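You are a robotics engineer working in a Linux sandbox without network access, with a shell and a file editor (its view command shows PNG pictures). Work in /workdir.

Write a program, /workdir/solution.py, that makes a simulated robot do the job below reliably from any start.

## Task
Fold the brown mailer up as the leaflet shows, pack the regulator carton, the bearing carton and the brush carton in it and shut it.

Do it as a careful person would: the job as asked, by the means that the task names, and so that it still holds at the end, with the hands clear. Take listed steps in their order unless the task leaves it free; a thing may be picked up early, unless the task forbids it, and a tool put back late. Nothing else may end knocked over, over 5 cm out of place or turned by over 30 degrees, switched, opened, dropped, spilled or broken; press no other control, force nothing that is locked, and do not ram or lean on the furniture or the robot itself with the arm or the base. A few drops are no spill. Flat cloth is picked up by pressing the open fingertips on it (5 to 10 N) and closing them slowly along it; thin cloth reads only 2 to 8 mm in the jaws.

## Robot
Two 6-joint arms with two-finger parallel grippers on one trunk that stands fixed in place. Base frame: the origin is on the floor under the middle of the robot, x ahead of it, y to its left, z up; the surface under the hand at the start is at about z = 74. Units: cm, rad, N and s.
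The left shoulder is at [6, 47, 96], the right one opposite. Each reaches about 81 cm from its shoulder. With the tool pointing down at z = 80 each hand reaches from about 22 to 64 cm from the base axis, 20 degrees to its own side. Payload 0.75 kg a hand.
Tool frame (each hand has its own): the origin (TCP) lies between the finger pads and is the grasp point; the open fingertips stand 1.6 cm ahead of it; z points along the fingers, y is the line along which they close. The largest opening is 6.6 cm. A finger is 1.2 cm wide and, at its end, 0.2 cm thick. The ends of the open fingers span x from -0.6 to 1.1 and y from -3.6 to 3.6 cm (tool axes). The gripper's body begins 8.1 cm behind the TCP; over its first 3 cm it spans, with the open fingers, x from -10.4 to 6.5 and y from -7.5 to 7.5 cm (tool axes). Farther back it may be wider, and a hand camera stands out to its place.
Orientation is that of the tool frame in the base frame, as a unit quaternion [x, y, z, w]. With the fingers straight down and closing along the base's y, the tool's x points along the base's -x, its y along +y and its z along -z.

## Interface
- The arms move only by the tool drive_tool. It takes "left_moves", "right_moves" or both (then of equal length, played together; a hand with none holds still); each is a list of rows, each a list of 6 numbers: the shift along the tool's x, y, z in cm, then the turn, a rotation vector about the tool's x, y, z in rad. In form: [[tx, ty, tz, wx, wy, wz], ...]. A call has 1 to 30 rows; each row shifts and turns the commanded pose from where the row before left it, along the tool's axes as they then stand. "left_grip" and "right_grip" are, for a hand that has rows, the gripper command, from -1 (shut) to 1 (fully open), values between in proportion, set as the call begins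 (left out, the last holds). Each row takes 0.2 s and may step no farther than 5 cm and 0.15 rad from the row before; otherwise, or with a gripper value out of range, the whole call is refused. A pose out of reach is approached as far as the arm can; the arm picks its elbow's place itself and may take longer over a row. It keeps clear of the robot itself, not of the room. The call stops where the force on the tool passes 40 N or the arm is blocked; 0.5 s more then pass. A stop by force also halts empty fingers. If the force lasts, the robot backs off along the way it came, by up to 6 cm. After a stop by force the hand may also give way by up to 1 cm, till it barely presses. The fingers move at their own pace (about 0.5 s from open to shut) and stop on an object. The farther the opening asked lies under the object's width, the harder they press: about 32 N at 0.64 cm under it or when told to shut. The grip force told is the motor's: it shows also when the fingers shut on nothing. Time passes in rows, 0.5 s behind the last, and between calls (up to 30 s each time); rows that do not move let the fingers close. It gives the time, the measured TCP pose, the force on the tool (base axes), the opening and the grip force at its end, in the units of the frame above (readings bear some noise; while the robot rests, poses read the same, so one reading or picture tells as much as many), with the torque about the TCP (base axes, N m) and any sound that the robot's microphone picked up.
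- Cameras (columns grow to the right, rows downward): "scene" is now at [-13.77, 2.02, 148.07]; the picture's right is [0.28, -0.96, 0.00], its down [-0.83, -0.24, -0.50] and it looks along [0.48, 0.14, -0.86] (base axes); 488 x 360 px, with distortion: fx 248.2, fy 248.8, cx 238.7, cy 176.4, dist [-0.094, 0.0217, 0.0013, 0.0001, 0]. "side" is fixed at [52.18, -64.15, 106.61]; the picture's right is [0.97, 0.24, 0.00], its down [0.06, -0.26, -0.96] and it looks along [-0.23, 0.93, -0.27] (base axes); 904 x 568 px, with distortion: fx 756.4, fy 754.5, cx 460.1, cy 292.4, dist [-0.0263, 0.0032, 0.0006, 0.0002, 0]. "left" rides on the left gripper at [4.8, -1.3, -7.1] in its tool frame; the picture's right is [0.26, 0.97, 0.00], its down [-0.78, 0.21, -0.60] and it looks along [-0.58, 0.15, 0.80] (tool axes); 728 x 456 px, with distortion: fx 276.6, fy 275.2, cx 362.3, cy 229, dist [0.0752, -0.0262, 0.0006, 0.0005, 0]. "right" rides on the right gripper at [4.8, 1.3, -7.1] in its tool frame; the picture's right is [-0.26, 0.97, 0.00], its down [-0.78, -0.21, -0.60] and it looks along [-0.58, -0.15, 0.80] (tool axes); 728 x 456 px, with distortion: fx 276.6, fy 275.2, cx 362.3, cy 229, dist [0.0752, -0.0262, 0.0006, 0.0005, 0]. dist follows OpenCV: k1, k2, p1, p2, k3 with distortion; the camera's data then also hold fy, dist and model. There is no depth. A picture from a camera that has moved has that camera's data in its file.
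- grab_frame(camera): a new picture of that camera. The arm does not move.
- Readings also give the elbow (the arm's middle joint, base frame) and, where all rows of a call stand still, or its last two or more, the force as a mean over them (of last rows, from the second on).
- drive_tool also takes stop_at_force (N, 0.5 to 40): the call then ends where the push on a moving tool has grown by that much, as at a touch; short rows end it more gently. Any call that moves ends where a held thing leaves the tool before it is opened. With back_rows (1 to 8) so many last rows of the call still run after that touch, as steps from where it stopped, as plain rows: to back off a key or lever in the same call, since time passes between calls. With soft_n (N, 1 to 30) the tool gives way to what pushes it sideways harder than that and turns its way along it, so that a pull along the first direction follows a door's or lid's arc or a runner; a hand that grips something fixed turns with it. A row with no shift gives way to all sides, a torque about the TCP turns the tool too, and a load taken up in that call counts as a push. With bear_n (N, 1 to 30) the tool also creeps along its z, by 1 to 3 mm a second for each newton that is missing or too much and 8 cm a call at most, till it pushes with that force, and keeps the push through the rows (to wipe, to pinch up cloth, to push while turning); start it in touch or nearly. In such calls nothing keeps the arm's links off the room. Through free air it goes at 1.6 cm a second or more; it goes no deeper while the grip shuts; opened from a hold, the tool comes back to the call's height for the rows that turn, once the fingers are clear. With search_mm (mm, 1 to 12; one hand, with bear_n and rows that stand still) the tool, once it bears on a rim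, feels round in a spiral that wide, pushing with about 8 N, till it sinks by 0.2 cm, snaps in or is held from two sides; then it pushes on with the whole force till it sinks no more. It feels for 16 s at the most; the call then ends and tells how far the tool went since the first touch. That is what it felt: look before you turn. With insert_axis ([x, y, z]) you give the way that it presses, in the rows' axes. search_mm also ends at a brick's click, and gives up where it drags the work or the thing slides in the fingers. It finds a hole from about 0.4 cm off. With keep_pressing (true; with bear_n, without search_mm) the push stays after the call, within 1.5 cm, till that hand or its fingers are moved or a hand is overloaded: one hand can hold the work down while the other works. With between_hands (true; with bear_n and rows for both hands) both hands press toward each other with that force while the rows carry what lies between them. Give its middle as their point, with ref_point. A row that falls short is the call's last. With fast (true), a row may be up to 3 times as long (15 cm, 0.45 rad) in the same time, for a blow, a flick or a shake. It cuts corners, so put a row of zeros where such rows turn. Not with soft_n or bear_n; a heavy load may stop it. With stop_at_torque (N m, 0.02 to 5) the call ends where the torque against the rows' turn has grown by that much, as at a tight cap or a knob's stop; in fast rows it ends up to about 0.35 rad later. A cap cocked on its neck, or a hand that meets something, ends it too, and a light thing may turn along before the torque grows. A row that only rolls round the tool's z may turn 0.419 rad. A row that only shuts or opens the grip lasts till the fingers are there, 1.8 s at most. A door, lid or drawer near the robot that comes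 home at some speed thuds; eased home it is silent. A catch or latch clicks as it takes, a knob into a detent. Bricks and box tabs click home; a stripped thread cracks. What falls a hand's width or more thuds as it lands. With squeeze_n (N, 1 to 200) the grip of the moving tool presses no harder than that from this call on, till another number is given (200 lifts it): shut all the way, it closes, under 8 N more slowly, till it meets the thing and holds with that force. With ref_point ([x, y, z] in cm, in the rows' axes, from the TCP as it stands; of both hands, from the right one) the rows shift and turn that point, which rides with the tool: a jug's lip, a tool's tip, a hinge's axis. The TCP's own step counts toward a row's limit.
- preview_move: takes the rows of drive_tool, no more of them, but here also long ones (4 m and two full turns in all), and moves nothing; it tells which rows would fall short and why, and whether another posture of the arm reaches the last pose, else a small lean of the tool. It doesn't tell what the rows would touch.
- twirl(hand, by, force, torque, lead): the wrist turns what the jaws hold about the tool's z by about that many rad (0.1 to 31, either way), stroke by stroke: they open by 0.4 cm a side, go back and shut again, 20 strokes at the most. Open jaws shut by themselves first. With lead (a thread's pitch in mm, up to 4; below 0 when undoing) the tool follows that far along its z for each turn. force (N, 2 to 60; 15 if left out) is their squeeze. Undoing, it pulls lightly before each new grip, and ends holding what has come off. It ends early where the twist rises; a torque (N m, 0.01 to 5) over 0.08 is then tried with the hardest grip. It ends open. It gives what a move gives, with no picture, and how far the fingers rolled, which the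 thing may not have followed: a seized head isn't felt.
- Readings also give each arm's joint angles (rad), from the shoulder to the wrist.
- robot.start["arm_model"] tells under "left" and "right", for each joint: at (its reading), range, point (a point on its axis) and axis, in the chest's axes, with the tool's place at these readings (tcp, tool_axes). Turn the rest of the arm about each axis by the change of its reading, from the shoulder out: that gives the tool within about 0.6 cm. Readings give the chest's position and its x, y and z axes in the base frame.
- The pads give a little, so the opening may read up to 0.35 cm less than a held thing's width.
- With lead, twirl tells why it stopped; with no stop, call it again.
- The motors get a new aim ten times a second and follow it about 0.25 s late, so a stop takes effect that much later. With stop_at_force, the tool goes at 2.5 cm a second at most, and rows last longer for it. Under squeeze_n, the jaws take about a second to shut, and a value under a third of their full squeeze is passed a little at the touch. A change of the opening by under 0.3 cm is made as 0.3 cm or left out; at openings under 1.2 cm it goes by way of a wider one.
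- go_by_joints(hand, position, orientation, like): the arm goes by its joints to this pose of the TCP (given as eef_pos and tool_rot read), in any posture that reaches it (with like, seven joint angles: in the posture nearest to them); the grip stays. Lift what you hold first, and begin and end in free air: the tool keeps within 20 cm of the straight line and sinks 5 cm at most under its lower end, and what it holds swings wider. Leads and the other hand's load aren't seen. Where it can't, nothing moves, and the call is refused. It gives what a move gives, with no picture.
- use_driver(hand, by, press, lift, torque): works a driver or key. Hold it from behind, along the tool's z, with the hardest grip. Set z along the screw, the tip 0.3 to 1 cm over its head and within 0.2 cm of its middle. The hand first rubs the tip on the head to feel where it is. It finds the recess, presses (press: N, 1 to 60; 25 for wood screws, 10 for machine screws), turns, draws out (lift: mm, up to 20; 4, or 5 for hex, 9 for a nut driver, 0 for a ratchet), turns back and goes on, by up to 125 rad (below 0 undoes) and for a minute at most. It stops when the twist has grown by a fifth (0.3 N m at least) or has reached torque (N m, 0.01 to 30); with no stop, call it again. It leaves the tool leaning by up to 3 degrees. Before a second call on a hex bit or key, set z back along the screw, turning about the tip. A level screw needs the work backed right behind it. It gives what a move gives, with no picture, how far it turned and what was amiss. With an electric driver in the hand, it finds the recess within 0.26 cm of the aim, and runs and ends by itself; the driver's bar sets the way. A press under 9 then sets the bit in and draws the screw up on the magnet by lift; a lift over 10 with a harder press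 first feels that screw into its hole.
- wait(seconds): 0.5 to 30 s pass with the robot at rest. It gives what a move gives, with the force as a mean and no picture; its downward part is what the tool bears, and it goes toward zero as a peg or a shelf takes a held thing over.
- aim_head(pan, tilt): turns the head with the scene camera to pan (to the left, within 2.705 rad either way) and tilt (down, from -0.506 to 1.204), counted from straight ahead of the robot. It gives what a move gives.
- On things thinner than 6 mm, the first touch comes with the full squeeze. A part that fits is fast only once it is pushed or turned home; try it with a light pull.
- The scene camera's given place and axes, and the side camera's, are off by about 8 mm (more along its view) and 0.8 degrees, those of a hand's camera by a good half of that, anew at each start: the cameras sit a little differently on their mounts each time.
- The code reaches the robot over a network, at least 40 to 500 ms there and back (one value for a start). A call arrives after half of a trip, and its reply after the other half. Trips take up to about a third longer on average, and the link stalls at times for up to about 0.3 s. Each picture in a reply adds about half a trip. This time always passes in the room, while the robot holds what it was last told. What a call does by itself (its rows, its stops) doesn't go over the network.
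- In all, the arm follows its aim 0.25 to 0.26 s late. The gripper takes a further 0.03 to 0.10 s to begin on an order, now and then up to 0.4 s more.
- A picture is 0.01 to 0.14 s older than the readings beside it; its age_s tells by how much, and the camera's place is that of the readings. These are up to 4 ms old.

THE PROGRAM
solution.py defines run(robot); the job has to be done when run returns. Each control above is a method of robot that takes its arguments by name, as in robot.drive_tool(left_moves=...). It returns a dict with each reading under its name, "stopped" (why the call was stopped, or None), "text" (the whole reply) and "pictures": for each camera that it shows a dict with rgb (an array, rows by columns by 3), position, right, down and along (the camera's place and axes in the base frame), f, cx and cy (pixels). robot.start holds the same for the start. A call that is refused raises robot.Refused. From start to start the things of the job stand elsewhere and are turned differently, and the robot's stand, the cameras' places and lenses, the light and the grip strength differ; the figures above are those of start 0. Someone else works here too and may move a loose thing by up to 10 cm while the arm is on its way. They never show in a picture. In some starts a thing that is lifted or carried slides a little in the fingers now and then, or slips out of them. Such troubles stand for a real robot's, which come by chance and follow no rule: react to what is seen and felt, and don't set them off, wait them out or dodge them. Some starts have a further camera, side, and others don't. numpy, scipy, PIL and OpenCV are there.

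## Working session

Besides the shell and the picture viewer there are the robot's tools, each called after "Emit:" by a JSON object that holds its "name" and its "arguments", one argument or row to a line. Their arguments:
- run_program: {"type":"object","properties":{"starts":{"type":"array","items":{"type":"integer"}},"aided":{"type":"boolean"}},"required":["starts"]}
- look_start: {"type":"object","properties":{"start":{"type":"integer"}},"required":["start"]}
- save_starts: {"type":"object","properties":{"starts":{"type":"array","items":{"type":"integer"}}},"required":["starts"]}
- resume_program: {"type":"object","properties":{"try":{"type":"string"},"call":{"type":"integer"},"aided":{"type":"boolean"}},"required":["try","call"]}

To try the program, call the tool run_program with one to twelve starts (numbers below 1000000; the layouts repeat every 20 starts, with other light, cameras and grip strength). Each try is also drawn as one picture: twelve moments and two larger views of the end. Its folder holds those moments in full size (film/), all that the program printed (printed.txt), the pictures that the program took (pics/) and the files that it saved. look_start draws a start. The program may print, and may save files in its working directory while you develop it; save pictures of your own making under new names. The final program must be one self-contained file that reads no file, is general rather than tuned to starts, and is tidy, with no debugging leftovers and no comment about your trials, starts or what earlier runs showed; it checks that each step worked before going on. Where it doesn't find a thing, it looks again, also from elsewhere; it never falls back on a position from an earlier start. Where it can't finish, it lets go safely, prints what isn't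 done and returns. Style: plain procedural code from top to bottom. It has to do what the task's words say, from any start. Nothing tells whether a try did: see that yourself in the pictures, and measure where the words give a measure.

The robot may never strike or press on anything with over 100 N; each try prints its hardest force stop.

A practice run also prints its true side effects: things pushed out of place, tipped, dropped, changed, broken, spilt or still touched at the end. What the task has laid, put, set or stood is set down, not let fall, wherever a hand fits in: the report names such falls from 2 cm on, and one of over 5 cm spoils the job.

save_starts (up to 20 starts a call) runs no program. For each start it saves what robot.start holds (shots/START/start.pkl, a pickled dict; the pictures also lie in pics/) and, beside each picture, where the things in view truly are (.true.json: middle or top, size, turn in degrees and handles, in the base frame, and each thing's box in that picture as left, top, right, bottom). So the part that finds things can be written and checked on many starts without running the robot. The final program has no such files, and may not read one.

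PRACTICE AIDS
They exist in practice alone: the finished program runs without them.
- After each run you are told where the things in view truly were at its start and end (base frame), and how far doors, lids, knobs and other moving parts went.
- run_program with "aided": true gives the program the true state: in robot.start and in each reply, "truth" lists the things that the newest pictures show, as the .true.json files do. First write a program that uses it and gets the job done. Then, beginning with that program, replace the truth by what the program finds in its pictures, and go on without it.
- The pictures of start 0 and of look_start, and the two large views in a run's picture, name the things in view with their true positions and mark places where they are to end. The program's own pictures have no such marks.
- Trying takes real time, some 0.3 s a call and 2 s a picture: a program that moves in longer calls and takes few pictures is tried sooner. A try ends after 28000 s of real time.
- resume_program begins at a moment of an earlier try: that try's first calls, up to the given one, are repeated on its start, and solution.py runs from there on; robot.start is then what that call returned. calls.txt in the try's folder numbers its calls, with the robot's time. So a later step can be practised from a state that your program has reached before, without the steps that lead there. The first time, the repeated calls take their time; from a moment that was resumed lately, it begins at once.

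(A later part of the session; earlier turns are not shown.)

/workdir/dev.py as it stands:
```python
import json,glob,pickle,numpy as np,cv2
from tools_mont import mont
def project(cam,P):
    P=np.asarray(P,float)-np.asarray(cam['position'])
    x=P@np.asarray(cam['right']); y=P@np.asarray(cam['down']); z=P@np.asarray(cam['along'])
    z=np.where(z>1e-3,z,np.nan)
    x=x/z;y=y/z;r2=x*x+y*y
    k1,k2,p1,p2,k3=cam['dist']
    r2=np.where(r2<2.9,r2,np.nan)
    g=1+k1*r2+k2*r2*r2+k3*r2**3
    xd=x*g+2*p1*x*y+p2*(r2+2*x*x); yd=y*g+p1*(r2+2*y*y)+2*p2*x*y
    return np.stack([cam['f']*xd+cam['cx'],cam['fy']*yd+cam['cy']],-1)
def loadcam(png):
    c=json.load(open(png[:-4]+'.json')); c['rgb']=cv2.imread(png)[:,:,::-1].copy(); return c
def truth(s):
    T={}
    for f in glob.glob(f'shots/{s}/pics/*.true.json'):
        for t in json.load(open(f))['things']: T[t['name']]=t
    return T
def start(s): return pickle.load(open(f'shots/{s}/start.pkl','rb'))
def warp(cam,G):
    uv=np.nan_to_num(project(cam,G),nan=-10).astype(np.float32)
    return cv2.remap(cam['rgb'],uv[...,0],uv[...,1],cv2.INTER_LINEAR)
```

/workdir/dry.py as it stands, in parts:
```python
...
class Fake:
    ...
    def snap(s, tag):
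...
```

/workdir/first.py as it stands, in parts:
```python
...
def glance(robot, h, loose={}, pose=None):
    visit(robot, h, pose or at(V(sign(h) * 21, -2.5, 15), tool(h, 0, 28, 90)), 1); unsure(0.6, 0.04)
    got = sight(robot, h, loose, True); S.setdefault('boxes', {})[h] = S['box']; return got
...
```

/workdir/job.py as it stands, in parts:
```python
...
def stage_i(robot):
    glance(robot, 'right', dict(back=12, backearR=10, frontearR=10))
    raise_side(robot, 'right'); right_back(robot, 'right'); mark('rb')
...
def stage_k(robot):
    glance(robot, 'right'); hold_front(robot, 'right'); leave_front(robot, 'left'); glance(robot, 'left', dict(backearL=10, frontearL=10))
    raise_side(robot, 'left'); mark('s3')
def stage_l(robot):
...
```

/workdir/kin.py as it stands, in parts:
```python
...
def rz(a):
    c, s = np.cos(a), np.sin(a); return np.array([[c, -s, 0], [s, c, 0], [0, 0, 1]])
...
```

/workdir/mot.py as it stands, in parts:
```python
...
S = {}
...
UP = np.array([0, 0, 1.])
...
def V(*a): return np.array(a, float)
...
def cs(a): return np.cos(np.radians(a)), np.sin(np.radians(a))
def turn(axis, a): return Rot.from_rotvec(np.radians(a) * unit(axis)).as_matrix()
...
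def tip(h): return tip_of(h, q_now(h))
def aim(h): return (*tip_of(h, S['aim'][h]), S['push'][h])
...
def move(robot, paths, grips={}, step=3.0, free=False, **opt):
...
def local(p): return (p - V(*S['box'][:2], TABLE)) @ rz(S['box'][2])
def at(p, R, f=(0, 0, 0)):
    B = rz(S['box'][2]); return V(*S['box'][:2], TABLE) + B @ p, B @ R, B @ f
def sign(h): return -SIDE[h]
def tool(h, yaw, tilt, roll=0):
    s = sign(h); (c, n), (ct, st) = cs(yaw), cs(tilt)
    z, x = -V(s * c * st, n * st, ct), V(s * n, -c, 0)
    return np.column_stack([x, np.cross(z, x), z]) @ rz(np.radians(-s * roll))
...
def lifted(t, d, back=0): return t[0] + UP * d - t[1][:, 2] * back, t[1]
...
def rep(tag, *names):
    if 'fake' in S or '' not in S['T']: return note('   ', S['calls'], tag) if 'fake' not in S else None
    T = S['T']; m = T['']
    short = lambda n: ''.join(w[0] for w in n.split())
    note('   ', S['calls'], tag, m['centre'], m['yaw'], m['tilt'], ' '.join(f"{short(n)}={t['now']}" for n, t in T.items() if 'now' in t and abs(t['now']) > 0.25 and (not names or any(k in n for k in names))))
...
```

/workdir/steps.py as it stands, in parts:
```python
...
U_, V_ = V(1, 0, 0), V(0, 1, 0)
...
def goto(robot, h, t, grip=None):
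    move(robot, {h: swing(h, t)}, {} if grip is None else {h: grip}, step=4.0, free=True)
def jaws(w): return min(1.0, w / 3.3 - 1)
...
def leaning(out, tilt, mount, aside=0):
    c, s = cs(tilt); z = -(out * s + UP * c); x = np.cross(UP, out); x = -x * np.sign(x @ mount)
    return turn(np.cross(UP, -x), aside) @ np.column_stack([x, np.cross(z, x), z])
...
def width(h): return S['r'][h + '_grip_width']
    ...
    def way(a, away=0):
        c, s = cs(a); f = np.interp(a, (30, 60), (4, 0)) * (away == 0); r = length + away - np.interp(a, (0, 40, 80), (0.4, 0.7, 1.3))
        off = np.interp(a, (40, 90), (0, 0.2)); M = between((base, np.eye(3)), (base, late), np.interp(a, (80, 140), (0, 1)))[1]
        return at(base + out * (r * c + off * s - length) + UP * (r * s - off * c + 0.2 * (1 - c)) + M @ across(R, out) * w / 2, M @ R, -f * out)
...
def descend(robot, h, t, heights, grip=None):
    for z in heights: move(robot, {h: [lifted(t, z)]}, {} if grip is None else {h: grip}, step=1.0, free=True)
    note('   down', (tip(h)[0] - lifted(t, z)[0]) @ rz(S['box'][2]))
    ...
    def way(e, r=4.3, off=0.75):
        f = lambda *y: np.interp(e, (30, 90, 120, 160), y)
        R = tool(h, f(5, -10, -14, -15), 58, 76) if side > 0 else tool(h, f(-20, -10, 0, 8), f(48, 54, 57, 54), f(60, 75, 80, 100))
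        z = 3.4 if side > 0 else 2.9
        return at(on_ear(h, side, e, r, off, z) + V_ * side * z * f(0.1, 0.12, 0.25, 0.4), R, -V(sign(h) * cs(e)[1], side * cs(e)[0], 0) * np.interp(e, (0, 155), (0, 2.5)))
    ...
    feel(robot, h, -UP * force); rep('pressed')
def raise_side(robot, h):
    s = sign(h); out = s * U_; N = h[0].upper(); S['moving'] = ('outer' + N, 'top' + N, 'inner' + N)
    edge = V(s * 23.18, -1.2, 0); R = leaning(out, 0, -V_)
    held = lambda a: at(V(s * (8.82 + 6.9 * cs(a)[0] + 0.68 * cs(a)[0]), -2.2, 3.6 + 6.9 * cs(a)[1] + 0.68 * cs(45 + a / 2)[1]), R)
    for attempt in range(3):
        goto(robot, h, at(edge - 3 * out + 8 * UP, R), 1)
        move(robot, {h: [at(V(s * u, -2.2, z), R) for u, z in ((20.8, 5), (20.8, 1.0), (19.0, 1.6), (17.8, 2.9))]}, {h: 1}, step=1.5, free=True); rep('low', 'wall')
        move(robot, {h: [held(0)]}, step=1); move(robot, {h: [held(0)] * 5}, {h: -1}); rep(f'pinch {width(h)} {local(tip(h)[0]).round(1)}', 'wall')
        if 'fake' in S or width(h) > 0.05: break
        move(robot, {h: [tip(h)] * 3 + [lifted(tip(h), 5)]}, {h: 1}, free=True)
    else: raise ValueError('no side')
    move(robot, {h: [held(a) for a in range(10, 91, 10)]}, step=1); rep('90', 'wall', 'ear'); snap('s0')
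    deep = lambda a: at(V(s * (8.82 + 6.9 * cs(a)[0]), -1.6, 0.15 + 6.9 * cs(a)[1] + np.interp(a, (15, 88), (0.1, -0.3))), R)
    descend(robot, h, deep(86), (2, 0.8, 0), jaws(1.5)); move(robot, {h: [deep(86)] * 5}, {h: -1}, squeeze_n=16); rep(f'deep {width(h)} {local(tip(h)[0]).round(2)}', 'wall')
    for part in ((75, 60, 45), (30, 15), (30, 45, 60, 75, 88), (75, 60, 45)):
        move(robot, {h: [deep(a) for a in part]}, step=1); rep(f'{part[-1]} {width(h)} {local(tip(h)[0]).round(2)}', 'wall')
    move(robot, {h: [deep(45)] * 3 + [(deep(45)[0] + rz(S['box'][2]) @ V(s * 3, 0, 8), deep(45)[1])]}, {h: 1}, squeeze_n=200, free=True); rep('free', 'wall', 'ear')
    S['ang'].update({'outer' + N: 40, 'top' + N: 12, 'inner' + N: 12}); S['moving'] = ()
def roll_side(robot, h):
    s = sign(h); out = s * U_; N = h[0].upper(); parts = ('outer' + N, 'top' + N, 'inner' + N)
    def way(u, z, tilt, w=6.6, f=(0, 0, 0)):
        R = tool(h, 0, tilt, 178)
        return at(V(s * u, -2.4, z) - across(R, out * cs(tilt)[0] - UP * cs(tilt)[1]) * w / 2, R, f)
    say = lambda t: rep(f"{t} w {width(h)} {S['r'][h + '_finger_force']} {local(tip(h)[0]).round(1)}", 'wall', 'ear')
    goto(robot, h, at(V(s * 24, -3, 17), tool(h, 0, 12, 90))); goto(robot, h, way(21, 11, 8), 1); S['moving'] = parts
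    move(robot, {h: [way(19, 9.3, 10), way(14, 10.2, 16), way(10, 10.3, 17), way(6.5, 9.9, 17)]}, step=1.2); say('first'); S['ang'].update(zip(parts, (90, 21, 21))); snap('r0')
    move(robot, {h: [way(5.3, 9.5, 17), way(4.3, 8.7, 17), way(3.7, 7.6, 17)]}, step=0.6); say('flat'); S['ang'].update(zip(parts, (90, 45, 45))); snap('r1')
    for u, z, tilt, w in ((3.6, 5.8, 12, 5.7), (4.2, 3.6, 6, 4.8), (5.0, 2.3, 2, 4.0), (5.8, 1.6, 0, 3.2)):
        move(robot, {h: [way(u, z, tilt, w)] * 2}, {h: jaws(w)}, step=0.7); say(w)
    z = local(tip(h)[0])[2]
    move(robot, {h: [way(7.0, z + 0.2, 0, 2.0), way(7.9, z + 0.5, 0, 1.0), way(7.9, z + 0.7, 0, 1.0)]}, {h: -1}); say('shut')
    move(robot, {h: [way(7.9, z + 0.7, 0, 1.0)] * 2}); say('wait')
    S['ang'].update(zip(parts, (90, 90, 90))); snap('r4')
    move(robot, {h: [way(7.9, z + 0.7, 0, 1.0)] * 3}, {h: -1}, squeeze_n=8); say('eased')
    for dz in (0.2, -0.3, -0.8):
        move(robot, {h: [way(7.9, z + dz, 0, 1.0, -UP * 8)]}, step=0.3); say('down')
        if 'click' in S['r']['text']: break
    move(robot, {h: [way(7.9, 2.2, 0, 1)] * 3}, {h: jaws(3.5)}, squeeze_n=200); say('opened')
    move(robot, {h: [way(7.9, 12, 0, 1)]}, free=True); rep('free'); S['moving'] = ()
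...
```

```bash
cd /workdir && python - <<'E'
s=open('steps.py').read()
a=s.index("def raise_side"); b=s.index("def roll_side")
s=s[:a]+'''def scoop(robot, h, hinge, out, length, R, first, depth=2.6):
    edge = lambda a, spare: at(hinge + out * (length * cs(a)[0] + spare - 3.3) + UP * max(0.6, length * cs(a)[1] - drop), R)
    drop = np.clip(length * cs(first)[1] - 0.6, 0.8, 1.6); goto(robot, h, lifted(edge(first, 1.0), 6), 1); descend(robot, h, edge(first, 1.0), (2, 0))
    move(robot, {h: [edge(a, -0.5) for a in np.linspace(first, 52, 6)]}, step=0.7); rep('scooped')
    t = at(hinge + UP * (length - depth), R); move(robot, {h: [t] * 5}, {h: -1}, step=0.5); rep(f'pinch {width(h)} {local(tip(h)[0]).round(1)}')
    if 'fake' in S or 0.05 < width(h) < 0.6: return True
    move(robot, {h: [tip(h)] * 3 + [lifted(tip(h), 5)]}, {h: 1}, free=True); return False
def raise_side(robot, h):
    s = sign(h); out = s * U_; N = h[0].upper(); S['moving'] = ('outer' + N, 'top' + N, 'inner' + N); R = leaning(out, 0, -V_)
    held = lambda a, f=(0, 0, 0): at(V(s * (8.82 + 7.58 * cs(a)[0]), -1.2, 4.33 + 7.58 * cs(a)[1]), R, f)
    if not any(scoop(robot, h, V(s * 16.4, -1.2, 0.15), out, 6.78, R, S['ang']['inner' + N]) for attempt in range(3)): raise ValueError('no side')
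    move(robot, {h: [held(a) for a in range(10, 91, 10)]}, step=1); rep('90', 'wall', 'ear'); snap('s0')
    for inward, down in ((6, 6), (7, 15), (7, 24)):
        move(robot, {h: [held(92, -inward * out - down * UP)]}, step=0.5); rep(f"buckle {local(tip(h)[0]).round(2)} {S['r'][h + '_contact_force']}", 'wall')
    move(robot, {h: [lifted(held(a), -0.5) for a in (88, 75, 60, 45)]}, step=1); rep('45', 'wall')
    move(robot, {h: [aim(h)] * 3 + [(held(45)[0] + rz(S['box'][2]) @ V(s * 2, 0, 5), held(45)[1])]}, {h: 1}, free=True); rep('free', 'wall', 'ear')
    S['ang'].update({'outer' + N: 40, 'top' + N: 30, 'inner' + N: 0}); S['moving'] = ()
'''+s[b:]
open('steps.py','w').write(s)
s=open('job.py').read()
s=s.replace("glance(robot, 'right', dict(back=12, backearR=10, frontearR=10))","glance(robot, 'right', dict(back=12, backearR=10, frontearR=10, innerR=6))")
s=s.replace("glance(robot, 'left', dict(backearL=10, frontearL=10))\n    raise_side","glance(robot, 'left', dict(backearL=10, frontearL=10, innerL=6))\n    raise_side")
open('job.py','w').write(s)
E
python dry.py 10 | tail -12
```

```text
   f goto<push_ear l:stand=-6.5
   f push_ear<stage_g l:stand=-7.3 lb:wingL=-0.1 lb:tuck=0.3 l:table=0.4
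   e2 push_ear<stage_h rb:wingR=-0.1 r:table=0.4
   s2 visit<glance rb:tuck=-0.1
   s2 scoop<<genexpr> lb:wingL=-0.1
   s2 raise_side<stage_k lb:tuck=-0.1 lb:wingL=-0.1
   s3 roll_side<stage_l lb:tuck=-0.1
   s3 seat<stage_l lb:tuck=-0.1
   s3 feel<seat lb:tuck=0.4
   s3 let_go<seat lb:tuck=-0.1
   s3 visit<glance lb:tuck=-0.1
time 600 calls 298
```

Emit:
{"name": "resume_program", "arguments": {
  "try": "051_start10",
  "call": 212,
  "aided": true
}}

```text
start 10: the program ran to its end; ended at 609 s after 90 calls; force stops 0; side effects: mailer front is still touched; picture: runs/054_start10/film.png
truly, at the start (base frame, cm): brown mailer middle [35.5, 1.3, 74.1], turned -93.0 degrees; regulator carton middle [36.8, -30.8, 75.0], turned 1.0 degrees; brown mailer inside top [35.9, 1.3, 74.3], turned -93.0 degrees; bearing carton middle [62.8, -21.8, 74.8], turned 87.0 degrees; brush carton middle [48.1, -28.0, 74.8], turned 67.0 degrees; brown mailer front wall middle [26.4, 1.7, 74.1], turned to -0.0 degrees (shut 90.0, open 0.0); brown mailer back wall middle [44.6, 0.9, 74.1], turned to -0.0 degrees (shut 90.0, open 0.0); brown mailer right outer wall middle [34.9, -10.9, 74.1], turned to -0.0 degrees (shut 90.0, open 0.0); brown mailer left outer wall middle [36.0, 13.6, 74.1], turned to -0.0 degrees (shut 90.0, open 0.0); large heat sink middle [39.2, -43.3, 75.4], turned -84.0 degrees; brown mailer right front ear middle [26.0, -9.3, 74.1], turned to -0.0 degrees (shut 90.0, open 0.0); brown mailer right back ear middle [43.9, -10.1, 74.1], turned to 0.0 degrees (shut 90.0, open 0.0); brown mailer left front ear middle [27.0, 12.7, 74.1], turned to -0.0 degrees (shut 90.0, open 0.0); lead frame middle [49.9, -44.6, 74.4], turned -98.0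 degrees; brown mailer left back ear middle [44.9, 11.9, 74.1], turned to 0.0 degrees (shut 90.0, open 0.0); brown mailer right wall top middle [34.8, -14.7, 74.1], turned to 0.0 degrees (shut 90.0, open 0.0)
truly, at the end (base frame, cm): brown mailer middle [39.5, 8.5, 74.2], turned -88.0 degrees; regulator carton middle [36.8, -30.8, 75.0], turned 1.0 degrees; brown mailer inside top [39.9, 8.5, 74.3], turned -88.0 degrees; bearing carton middle [62.8, -21.8, 74.8], turned 87.0 degrees; brush carton middle [48.1, -28.0, 74.8], turned 67.0 degrees; brown mailer right front ear middle [36.7, -0.3, 77.5], turned to 87.1 degrees (shut 90.0, open 0.0); brown mailer front wall middle [33.9, 8.2, 77.6], turned to 89.4 degrees (shut 90.0, open 0.0); brown mailer right inner wall middle [40.0, -2.2, 81.3], turned to 77.7 degrees (shut 90.0, open 0.0); brown mailer right outer wall middle [40.0, -2.7, 76.7], turned to 46.9 degrees (shut 90.0, open 0.0); brown mailer right wall top middle [40.1, -5.2, 79.5], turned to 29.7 degrees (shut 90.0, open 0.0); brown mailer right back ear middle [43.3, -0.2, 77.6], turned to 82.6 degrees (shut 90.0, open 0.0); brown mailer back wall middle [45.4, 8.7, 77.6], turned to 86.1 degrees (shut 90.0, open 0.0); brown mailer left wall top middle [39.0, 22.1, 79.5], turned to 33.1 degrees (shut 90.0, open 0.0); brown mailer right lid wing middle [46.4, -1.5, 86.5], turned to -0.1 degrees (shut 90.0, open 0.0); brown mailer lid middle [46.0, 8.7, 86.5], turned to 0.5 degrees (shut 90.0, open 0.0); brown mailer left inner wall middle [39.1, 19.1, 81.3], turned to 75.5 degrees (shut 90.0, open 0.0)
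truly, parts that move: brown mailer front wall turns from 90 (shut) to 0 (open) degrees: -0 at the start, -0 to 91.7 on the way, 89.4 at the end; brown mailer back wall turns from 90 (shut) to 0 (open) degrees: -0 at the start, -0 to 91 on the way, 86.1 at the end; brown mailer right outer wall turns from 90 (shut) to 0 (open) degrees: -0 at the start, -0 to 90.5 on the way, 46.9 at the end; brown mailer left outer wall turns from 90 (shut) to 0 (open) degrees: -0 at the start, -0.1 to 90.4 on the way, 46.3 at the end; brown mailer right front ear turns from 90 (shut) to 0 (open) degrees: -0 at the start, -0 to 105.7 on the way, 87.1 at the end; brown mailer right back ear turns from 90 (shut) to 0 (open) degrees: 0 at the start, 0 to 108.3 on the way, 82.6 at the end; brown mailer left front ear turns from 90 (shut) to 0 (open) degrees: -0 at the start, -0 to 90.1 on the way, 85.7 at the end; brown mailer left back ear turns from 90 (shut) to 0 (open) degrees: 0 at the start, 0 to 90 on the way, 82.9 at the end
```

```bash
cd /workdir && python lg.py 054 ""
```

```text
resumed /workdir/runs/051_start10/mark_e4.pkl
 view 33 right n119/0.4 back=64.1 innerR=20.0 [39.48 7.33 -90.19] err [-0.32 -0.67 -0.19]
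 218 scooped @39.8,8.0,74.1 -90/0 fw=89 bw=64 rfe=87 rbe=81 lfe=83 lbe=87 rwt=9 riw=38 liw=14 tf=12
 219 pinch 0.2 [16.2 -1. 4.3] @39.6,7.9,74.1 -91/0 row=6 rwt=12 riw=72
 220 90 @39.8,8.0,74.5 -89/2 row=83 rbe=86 rwt=-3 riw=10
 221 buckle [8.41 -1.15 11.34] [-2.3, -8.4, -0.9] @39.6,7.9,74.3 -91/1 row=90 riw=4
 222 buckle [8.39 -1.15 11.11] [3.7, -0.7, 10.8] 
 223 buckle [8.46 -0.97 10.97] [5.1, 0.6, 15.8] 
 224 45 row=45 rwt=4 riw=40
 225 free rbe=81 rwt=1 riw=25
 228 pushed bw=91
 229 free 
MARK rb 230 t 472.6
 233 first w 6.55 0.0 [9.8 -2.2 8.8] bw=86 row=90 rfe=90 rbe=90 rwt=6 riw=39
 234 flat w 6.57 0.0 [7. -2. 6.7] rwt=14 riw=76
 235 5.7 w 5.67 0.0 [6.4 -2.1 5.3] riw=99
 236 4.8 w 4.79 0.5 [6.5 -2.1 3.5] row=87 rwt=10 riw=124
 237 4.0 w 4.12 0.3 [6.9 -2.2 2.3] row=90 riw=138
238 r aim [7.4 -2.46 1.6] err [-0.29 0.24 0.52] F [-4. 2. 3.] w 3.19 stopped in row 3 (right hand): the held thing left the tool; the commanded pose is now the measured one
 238 3.2 w 3.19 1.8 [7.1 -2.2 2.1] rwt=15
 239 shut w 0.84 19.8 [8.6 -2.9 2.] @39.1,7.5,74.2 -92/0 rwt=56 riw=123
 240 wait w 0.82 20.1 [8.7 -2.9 2.1] 
 241 eased w 0.82 19.9 [8.7 -2.9 2.1] rwt=59
 242 down w 0.82 19.7 [8.6 -2.8 1.9] riw=120
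 243 down w 0.82 19.6 [8.6 -2.8 1.9] 
 244 down w 0.82 19.8 [8.5 -2.7 1.9] 
 245 opened w 3.54 0.0 [8.7 -2.8 1.6] rwt=48
 246 free @39.3,7.6,74.2 -91/0 row=51 rfe=87 rbe=84 rwt=32 riw=78
 248 on [8.72 -2.37 7.17] riw=86
 249 10 [8.75 -2.43 7.08] @39.3,7.7,74.2 -92/0 
 250 20 [8.76 -2.43 7.05] 
 251 seated riw=78
MARK s2 251 t 507.7
 view 34 right n38/0.1 [38.85 6.78 -91.38] err [-0.45 -0.92 0.62]
256 r aim [5. -5.65 4.8] err [-0.67 0.22 1.61] F [7. -5. 14.] w 5.92
257 r aim [5. -5.65 4.8] err [-0.65 0.87 1.39] F [2. 0. 17.] w 0.23
 257 held 0.23 @39.8,8.2,74.2 -89/0 rwt=28 riw=85
 258 pressed 
 259 left alone 
 view 35 left n117/0.4 innerL=12.3 [39.39 8.4 -90.47] err [-0.41 0.2 -1.47]
 266 scooped liw=35 lwt=6
 267 pinch 0.0 [-16.3 -0.9 4.6] riw=82 liw=18 lwt=0
 272 scooped liw=35 lwt=5
273 l aim [-16.4 -1.2 4.33] err [0.5 0.75 0.84] F [-1. -2. 12.] w 0.2
 273 pinch 0.2 [-15.9 -0.5 5.2] @39.9,8.1,74.1 -90/0 row=48 liw=87 lwt=1
 274 90 @39.8,8.2,74.1 -89/0 low=73 lfe=88 riw=79 liw=28
 275 buckle [-8.7 -0.78 12.38] [0.0, 6.9, 14.9] low=77
 276 buckle [-8.63 -0.78 11.93] [1.9, 7.4, 15.2] low=72 liw=38
 277 buckle [-8.92 -0.85 11.04] [3.9, 6.7, 15.6] low=63 liw=53
 278 45 low=31 liw=56
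 279 free lfe=85 liw=43
MARK s3 279 t 567.5
 282 first w 6.57 0.1 [-9.8 -2.4 9.] low=70 lfe=88 liw=72 lwt=7
 283 flat w 6.58 0.0 [-6.8 -2.4 6.8] low=87 liw=85 lwt=10
 284 5.7 w 5.69 0.2 [-6.4 -2.3 5.3] low=90 liw=104
 285 4.8 w 4.8 0.8 [-6.5 -2.3 3.4] liw=128
 286 4.0 w 4.0 1.0 [-6.8 -2.3 2.4] liw=140
 287 3.2 w 3.25 1.3 [-6.8 -2.4 2.] liw=137 lwt=19
 288 shut w 0.82 26.1 [-8. -3. 1.8] @39.5,8.4,74.2 -87/0 liw=122 lwt=57
 289 wait w 0.82 26.2 [-8. -3. 1.8] 
 290 eased w 0.87 9.7 [-8.1 -3. 1.9] 
 291 down w 0.87 9.4 [-8. -3. 1.8] 
 292 down w 0.89 9.5 [-8.1 -2.9 1.7] lbe=90 liw=119 lwt=60
 293 down w 0.89 7.1 [-8.1 -2.8 1.] 
 294 opened w 3.51 0.1 [-8.7 -2.7 1.6] lwt=51
 295 free low=51 liw=76 lwt=32
 297 on [-8.61 -2.29 7.14] @39.5,8.5,74.1 -88/0 liw=84 lwt=35
 298 10 [-8.65 -2.29 7.13] low=49
 299 20 [-8.7 -2.29 7.13] 
 300 seated liw=76
 view 36 left n52/0.2 [39.43 8.38 -86.47] err [-0.07 -0.12 1.53]
MARK box 302 t 609.0
```

```bash
cd /workdir && python - <<'E'
s=open('steps.py').read()
a=s.index("def raise_side"); b=s.index("def roll_side")
s=s[:a]+'''def raise_side(robot, h):
    s = sign(h); out = s * U_; N = h[0].upper(); S['moving'] = ('outer' + N, 'top' + N, 'inner' + N); R = turn(U_, 9) @ leaning(out, 0, -V_)
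    spot = lambda u, z: at(V(s * u, -1.4, z), R); held = lambda a: spot(8.82 + 7.58 * cs(a)[0], 4.33 + 7.58 * cs(a)[1])
    if not any(scoop(robot, h, V(s * 16.4, -1.4, 0.15), out, 6.78, R, S['ang']['inner' + N]) for attempt in range(3)): raise ValueError('no side')
    move(robot, {h: [held(a) for a in (10, 25, 40, 55, 70, 82, 70)]}, step=1); rep('70', 'wall', 'ear'); snap('s0')
    move(robot, {h: [held(70)] * 2 + [spot(17, 11)]}, {h: 1}, step=1.5, free=True); rep('loose', 'wall')
    descend(robot, h, spot(17, 6.6), (1.5, 0)); move(robot, {h: [spot(11, 6.6)]}, {h: jaws(3)}, step=1, free=True); rep(f'in {local(tip(h)[0]).round(2)}', 'wall')
    move(robot, {h: [spot(8.2, 6.6)]}, step=1); rep(f'in {local(tip(h)[0]).round(2)}', 'wall')
    deep = lambda a: spot(8.82 + 6.9 * cs(a)[0], 0.15 + 6.9 * cs(a)[1] + np.interp(a, (20, 88), (0, -0.45)))
    move(robot, {h: [deep(88)] * 5}, {h: -1}, squeeze_n=16); rep(f'deep {width(h)} {local(tip(h)[0]).round(2)}', 'wall')
    for part in ((75, 60, 45), (30, 20), (30, 45, 60, 75, 85), (75, 60, 50)):
        move(robot, {h: [deep(a) for a in part]}, step=1); rep(f'{part[-1]} {width(h)} {local(tip(h)[0]).round(2)}', 'wall')
    move(robot, {h: [deep(50)] * 3 + [spot(15, 6), spot(16, 14)]}, {h: 1}, squeeze_n=200, free=True); rep('free', 'wall', 'ear')
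    S['ang'].update({'outer' + N: 40, 'top' + N: 20, 'inner' + N: 15}); S['moving'] = ()
'''+s[b:]
open('steps.py','w').write(s)
E
echo s2 > tmp/until; python dry.py 10 | tail -4
```

```text
   f goto<push_ear l:stand=-6.5
   f push_ear<stage_g l:stand=-7.3 lb:wingL=-0.1 lb:tuck=0.3 l:table=0.4
   e2 push_ear<stage_h rb:wingR=-0.1 r:table=0.4
time 516 calls 259
```

Emit:
{"name": "resume_program", "arguments": {
  "try": "051_start10",
  "call": 212,
  "aided": true
}}

```text
start 10: the program ran to its end; ended at 518 s after 45 calls; force stops 0; side effects: mailer front is still touched; picture: runs/055_start10/film.png
truly, at the start (base frame, cm): brown mailer middle [35.5, 1.3, 74.1], turned -93.0 degrees; regulator carton middle [36.8, -30.8, 75.0], turned 1.0 degrees; brown mailer inside top [35.9, 1.3, 74.3], turned -93.0 degrees; bearing carton middle [62.8, -21.8, 74.8], turned 87.0 degrees; brush carton middle [48.1, -28.0, 74.8], turned 67.0 degrees; brown mailer front wall middle [26.4, 1.7, 74.1], turned to -0.0 degrees (shut 90.0, open 0.0); brown mailer back wall middle [44.6, 0.9, 74.1], turned to -0.0 degrees (shut 90.0, open 0.0); brown mailer right outer wall middle [34.9, -10.9, 74.1], turned to -0.0 degrees (shut 90.0, open 0.0); brown mailer left outer wall middle [36.0, 13.6, 74.1], turned to -0.0 degrees (shut 90.0, open 0.0); large heat sink middle [39.2, -43.3, 75.4], turned -84.0 degrees; brown mailer right front ear middle [26.0, -9.3, 74.1], turned to -0.0 degrees (shut 90.0, open 0.0); brown mailer right back ear middle [43.9, -10.1, 74.1], turned to 0.0 degrees (shut 90.0, open 0.0); brown mailer left front ear middle [27.0, 12.7, 74.1], turned to -0.0 degrees (shut 90.0, open 0.0); lead frame middle [49.9, -44.6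, 74.4], turned -98.0 degrees; brown mailer left back ear middle [44.9, 11.9, 74.1], turned to 0.0 degrees (shut 90.0, open 0.0); brown mailer right wall top middle [34.8, -14.7, 74.1], turned to 0.0 degrees (shut 90.0, open 0.0)
truly, at the end (base frame, cm): brown mailer middle [39.3, 7.8, 74.2], turned -92.0 degrees; regulator carton middle [36.8, -30.8, 75.0], turned 1.0 degrees; brown mailer inside top [39.7, 7.8, 74.3], turned -92.0 degrees; bearing carton middle [62.8, -21.8, 74.8], turned 87.0 degrees; brush carton middle [48.1, -28.0, 74.8], turned 67.0 degrees; brown mailer left front ear middle [36.6, 16.7, 77.4], turned to 83.3 degrees (shut 90.0, open 0.0); brown mailer right inner wall middle [38.9, -2.8, 81.6], turned to 66.3 degrees (shut 90.0, open 0.0); brown mailer front wall middle [33.7, 8.1, 77.6], turned to 90.4 degrees (shut 90.0, open 0.0); brown mailer right lid wing middle [45.4, -2.7, 86.5], turned to -0.1 degrees (shut 90.0, open 0.0); brown mailer right wall top middle [38.8, -5.7, 79.6], turned to 37.1 degrees (shut 90.0, open 0.0); brown mailer right front ear middle [35.9, -0.7, 77.4], turned to 87.2 degrees (shut 90.0, open 0.0); brown mailer right back ear middle [42.4, -1.1, 77.7], turned to 82.2 degrees (shut 90.0, open 0.0); brown mailer left back ear middle [43.1, 16.3, 77.6], turned to 87.3 degrees (shut 90.0, open 0.0); brown mailer right outer wall middle [38.9, -3.4, 76.7], turned to 47.0 degrees (shut 90.0, open 0.0); brown mailer left outer wall middle [39.8, 20.1, 74.2], turned to 0.5 degrees (shut 90.0, open 0.0); brown mailer lid middle [45.8, 7.6, 86.5], turned to 0.9 degrees (shut 90.0, open 0.0)
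truly, parts that move: brown mailer front wall turns from 90 (shut) to 0 (open) degrees: -0 at the start, -0 to 92.4 on the way, 90.4 at the end; brown mailer back wall turns from 90 (shut) to 0 (open) degrees: -0 at the start, -0 to 91.2 on the way, 85.4 at the end; brown mailer right outer wall turns from 90 (shut) to 0 (open) degrees: -0 at the start, -0 to 90.3 on the way, 47 at the end; brown mailer left outer wall turns from 90 (shut) to 0 (open) degrees: -0 at the start, -0 to 0.7 on the way, 0.5 at the end; brown mailer right front ear turns from 90 (shut) to 0 (open) degrees: -0 at the start, -0 to 89.9 on the way, 87.2 at the end; brown mailer right back ear turns from 90 (shut) to 0 (open) degrees: 0 at the start, 0 to 89.9 on the way, 82.2 at the end; brown mailer left front ear turns from 90 (shut) to 0 (open) degrees: -0 at the start, -0 to 83.4 on the way, 83.3 at the end; brown mailer left back ear turns from 90 (shut) to 0 (open) degrees: 0 at the start, 0 to 87.4 on the way, 87.3 at the end
```

```bash
cd /workdir && python lg.py 055 ""
```

```text
resumed /workdir/runs/051_start10/mark_e4.pkl
 view 33 right n119/0.4 back=64.1 innerR=20.0 [39.47 7.34 -90.17] err [-0.33 -0.66 -0.17]
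 218 scooped @39.8,8.0,74.1 -89/0 fw=89 bw=64 rfe=87 rbe=81 lfe=83 lbe=87 rwt=8 riw=38 liw=14 tf=12
 219 pinch 0.2 [16.3 -0.8 4.6] @39.6,8.0,74.2 -90/0 rwt=11 riw=75
 220 70 @39.5,7.9,74.2 -91/0 row=66 rwt=-2 riw=26
 221 loose row=33 rwt=1 riw=38
 224 in [11.14 -0.92 6.89] row=58 riw=44
 225 in [8.09 -1.38 6.43] row=84 riw=34
 226 deep 0.24 [8.84 -1.69 5.94] row=88 rwt=-7 riw=16
227 r aim [13.7 -1.4 4.86] err [-1.17 -0.61 0.14] F [-9. 3. -1.] w 0.9
 227 45 0.9 [12.53 -2.01 5.] @39.5,7.9,74.4 -91/3 fw=92 row=54 rwt=16 riw=30
 228 20 1.15 [14.4 -1.86 2.91] @39.5,7.9,74.1 -91/0 fw=90 row=28 rwt=52 riw=22
 229 85 0.27 [9.22 -1.72 6.61] row=85 rwt=5 riw=5
 230 50 0.4 [12.67 -1.77 5.41] row=54 rwt=37
 231 free row=43 rwt=22 riw=18
 234 pushed bw=91
 235 free bw=89
MARK rb 236 t 483.7
 239 first w 6.55 0.1 [9.8 -2.3 9.1] row=75 rbe=88 rwt=31 riw=39
 240 flat w 6.55 0.1 [6.8 -2.2 6.8] row=90 rfe=90 rwt=40 riw=49
 241 5.7 w 5.74 0.0 [6.3 -2.2 5.5] rwt=47 riw=60
 242 4.8 w 4.77 0.5 [6.4 -2.1 3.7] rwt=58 riw=73
 243 4.0 w 3.99 0.4 [6.8 -2.1 2.6] rwt=61 riw=86
 244 3.2 w 3.33 0.7 [7.2 -2.2 2.] @39.6,8.0,74.2 -90/0 bw=86 riw=97
 245 shut w 0.82 26.7 [8.3 -2.6 1.9] @39.4,7.9,74.2 -92/0 rwt=66 riw=114
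 246 wait w 0.82 26.1 [8.3 -2.6 1.9] 
 247 eased w 0.89 8.9 [8.3 -2.7 1.9] 
 248 down w 0.89 9.2 [8.3 -2.7 1.8] 
 249 down w 0.9 9.5 [8.3 -2.6 1.7] 
 250 down w 0.9 6.8 [8.4 -2.6 0.9] 
 251 opened w 3.51 0.1 [8.6 -2.7 1.3] rwt=59 riw=110
 252 free row=51 rfe=87 rbe=83 rwt=37 riw=66
 254 on [8.49 -2.23 7.15] row=48 rwt=41 riw=78
 255 10 [8.45 -2.22 7.13] 
 256 20 [8.48 -2.21 7.1] 
 257 seated rwt=37 riw=66
MARK s2 257 t 518.4
```

```bash
cd /workdir
python - <<'E'
s=open('steps.py').read()
a=s.index("    move(robot, {h: [held(a) for a in (10, 25, 40, 55, 70, 82, 70)]}"); b=s.index("def roll_side")
s=s[:a]+'''    move(robot, {h: [held(a) for a in (10, 25, 40, 55, 70, 80, 90)]}, step=1); rep('90', 'wall', 'ear'); snap('s0')
    move(robot, {h: [held(a) for a in (75, 60, 45)]}, step=1)
    move(robot, {h: [held(45)] * 3 + [spot(16.2, 15)]}, {h: 1}, free=True); rep('free', 'wall', 'ear')
    S['ang'].update({'outer' + N: 40, 'top' + N: 2, 'inner' + N: 28}); S['moving'] = ()
'''+s[b:]
a=s.index("    goto(robot, h, at(V(s * 24, -3, 17), tool(h, 0, 12, 90))); goto(robot, h, way(21, 11, 8), 1)"); b=s.index("    for u, z, tilt, w in ((3.6, 5.8, 12, 5.7)")
s=s[:a]+'''    goto(robot, h, at(V(s * 24, -3, 17), tool(h, 0, 45, 120))); goto(robot, h, way(21, 12, 60, 5.5), jaws(5.5)); S['moving'] = parts
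    move(robot, {h: [way(19, 9.6, 62, 5.5), way(14, 10.2, 65, 5.5), way(10, 10.3, 65, 5.5), way(7.5, 9.7, 65, 5.5)]}, step=1.2, free=True); say('first'); S['ang'].update(zip(parts, (90, 21, 21))); snap('r0')
    move(robot, {h: [way(6.6, 8.3, 65, 5.5), way(6.4, 7.2, 65, 5.5)]}, step=0.6); say('flat'); S['ang'].update(zip(parts, (90, 45, 45))); snap('r1')
    for f in (10, 20, 28): move(robot, {h: [way(6.4, 6.7, 65, 5.5, -f * UP)]}, step=0.4); say(f"iron {S['r'][h + '_contact_force']}")
    move(robot, {h: [way(6.3, 6.9, 62, 5.5), way(5.0, 6.9, 45, 5.5), way(4.2, 6.6, 28, 5.5)]}, step=1); say('turned')
'''+s[b:]
open('steps.py','w').write(s)
E
echo box > tmp/until; python dry.py 10 r0 r1 | tail -12
```

```text
   snap r0 {'lf:front': -0.1, 'lf:frontearL': 0.9, 'rf:outerR': 0.8, 'rf:innerR': 0.4}
   snap r1 {'lf:front': -0.1, 'lf:frontearL': 0.9, 'rf:frontearR': -0.0, 'rf:outerR': -0.1, 'rf:topR': 0.4, 'rf:innerR': -0.1}
[('run', 3), ('go', 64), ('stage_j', 31), ('roll_side', 119)] right cannot reach [36.   0.2 79.1] [-0.    0.63 -0.77] [ 0.84025267  0.6529614   1.66673898  1.04556521  0.51074766 -3.12629732]
   k0 carry_by_tuck<stage_d hands=0.2
   g0 rock<lift_edge lb:wingL=0.3
   g overfold_back<stage_e l:stand=-6.7
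   d fold_over<fold_front lb:lid=-0.1 lb:tuck=-0.1 lb:wingR=0.1
   f goto<push_ear l:stand=-6.5
   f push_ear<stage_g l:stand=-7.3 lb:wingL=-0.1 lb:tuck=0.3 l:table=0.4
   e2 push_ear<stage_h rb:wingR=-0.1 r:table=0.4
   rb roll_side<stage_j r:table=-0.6
time 493 calls 238
```

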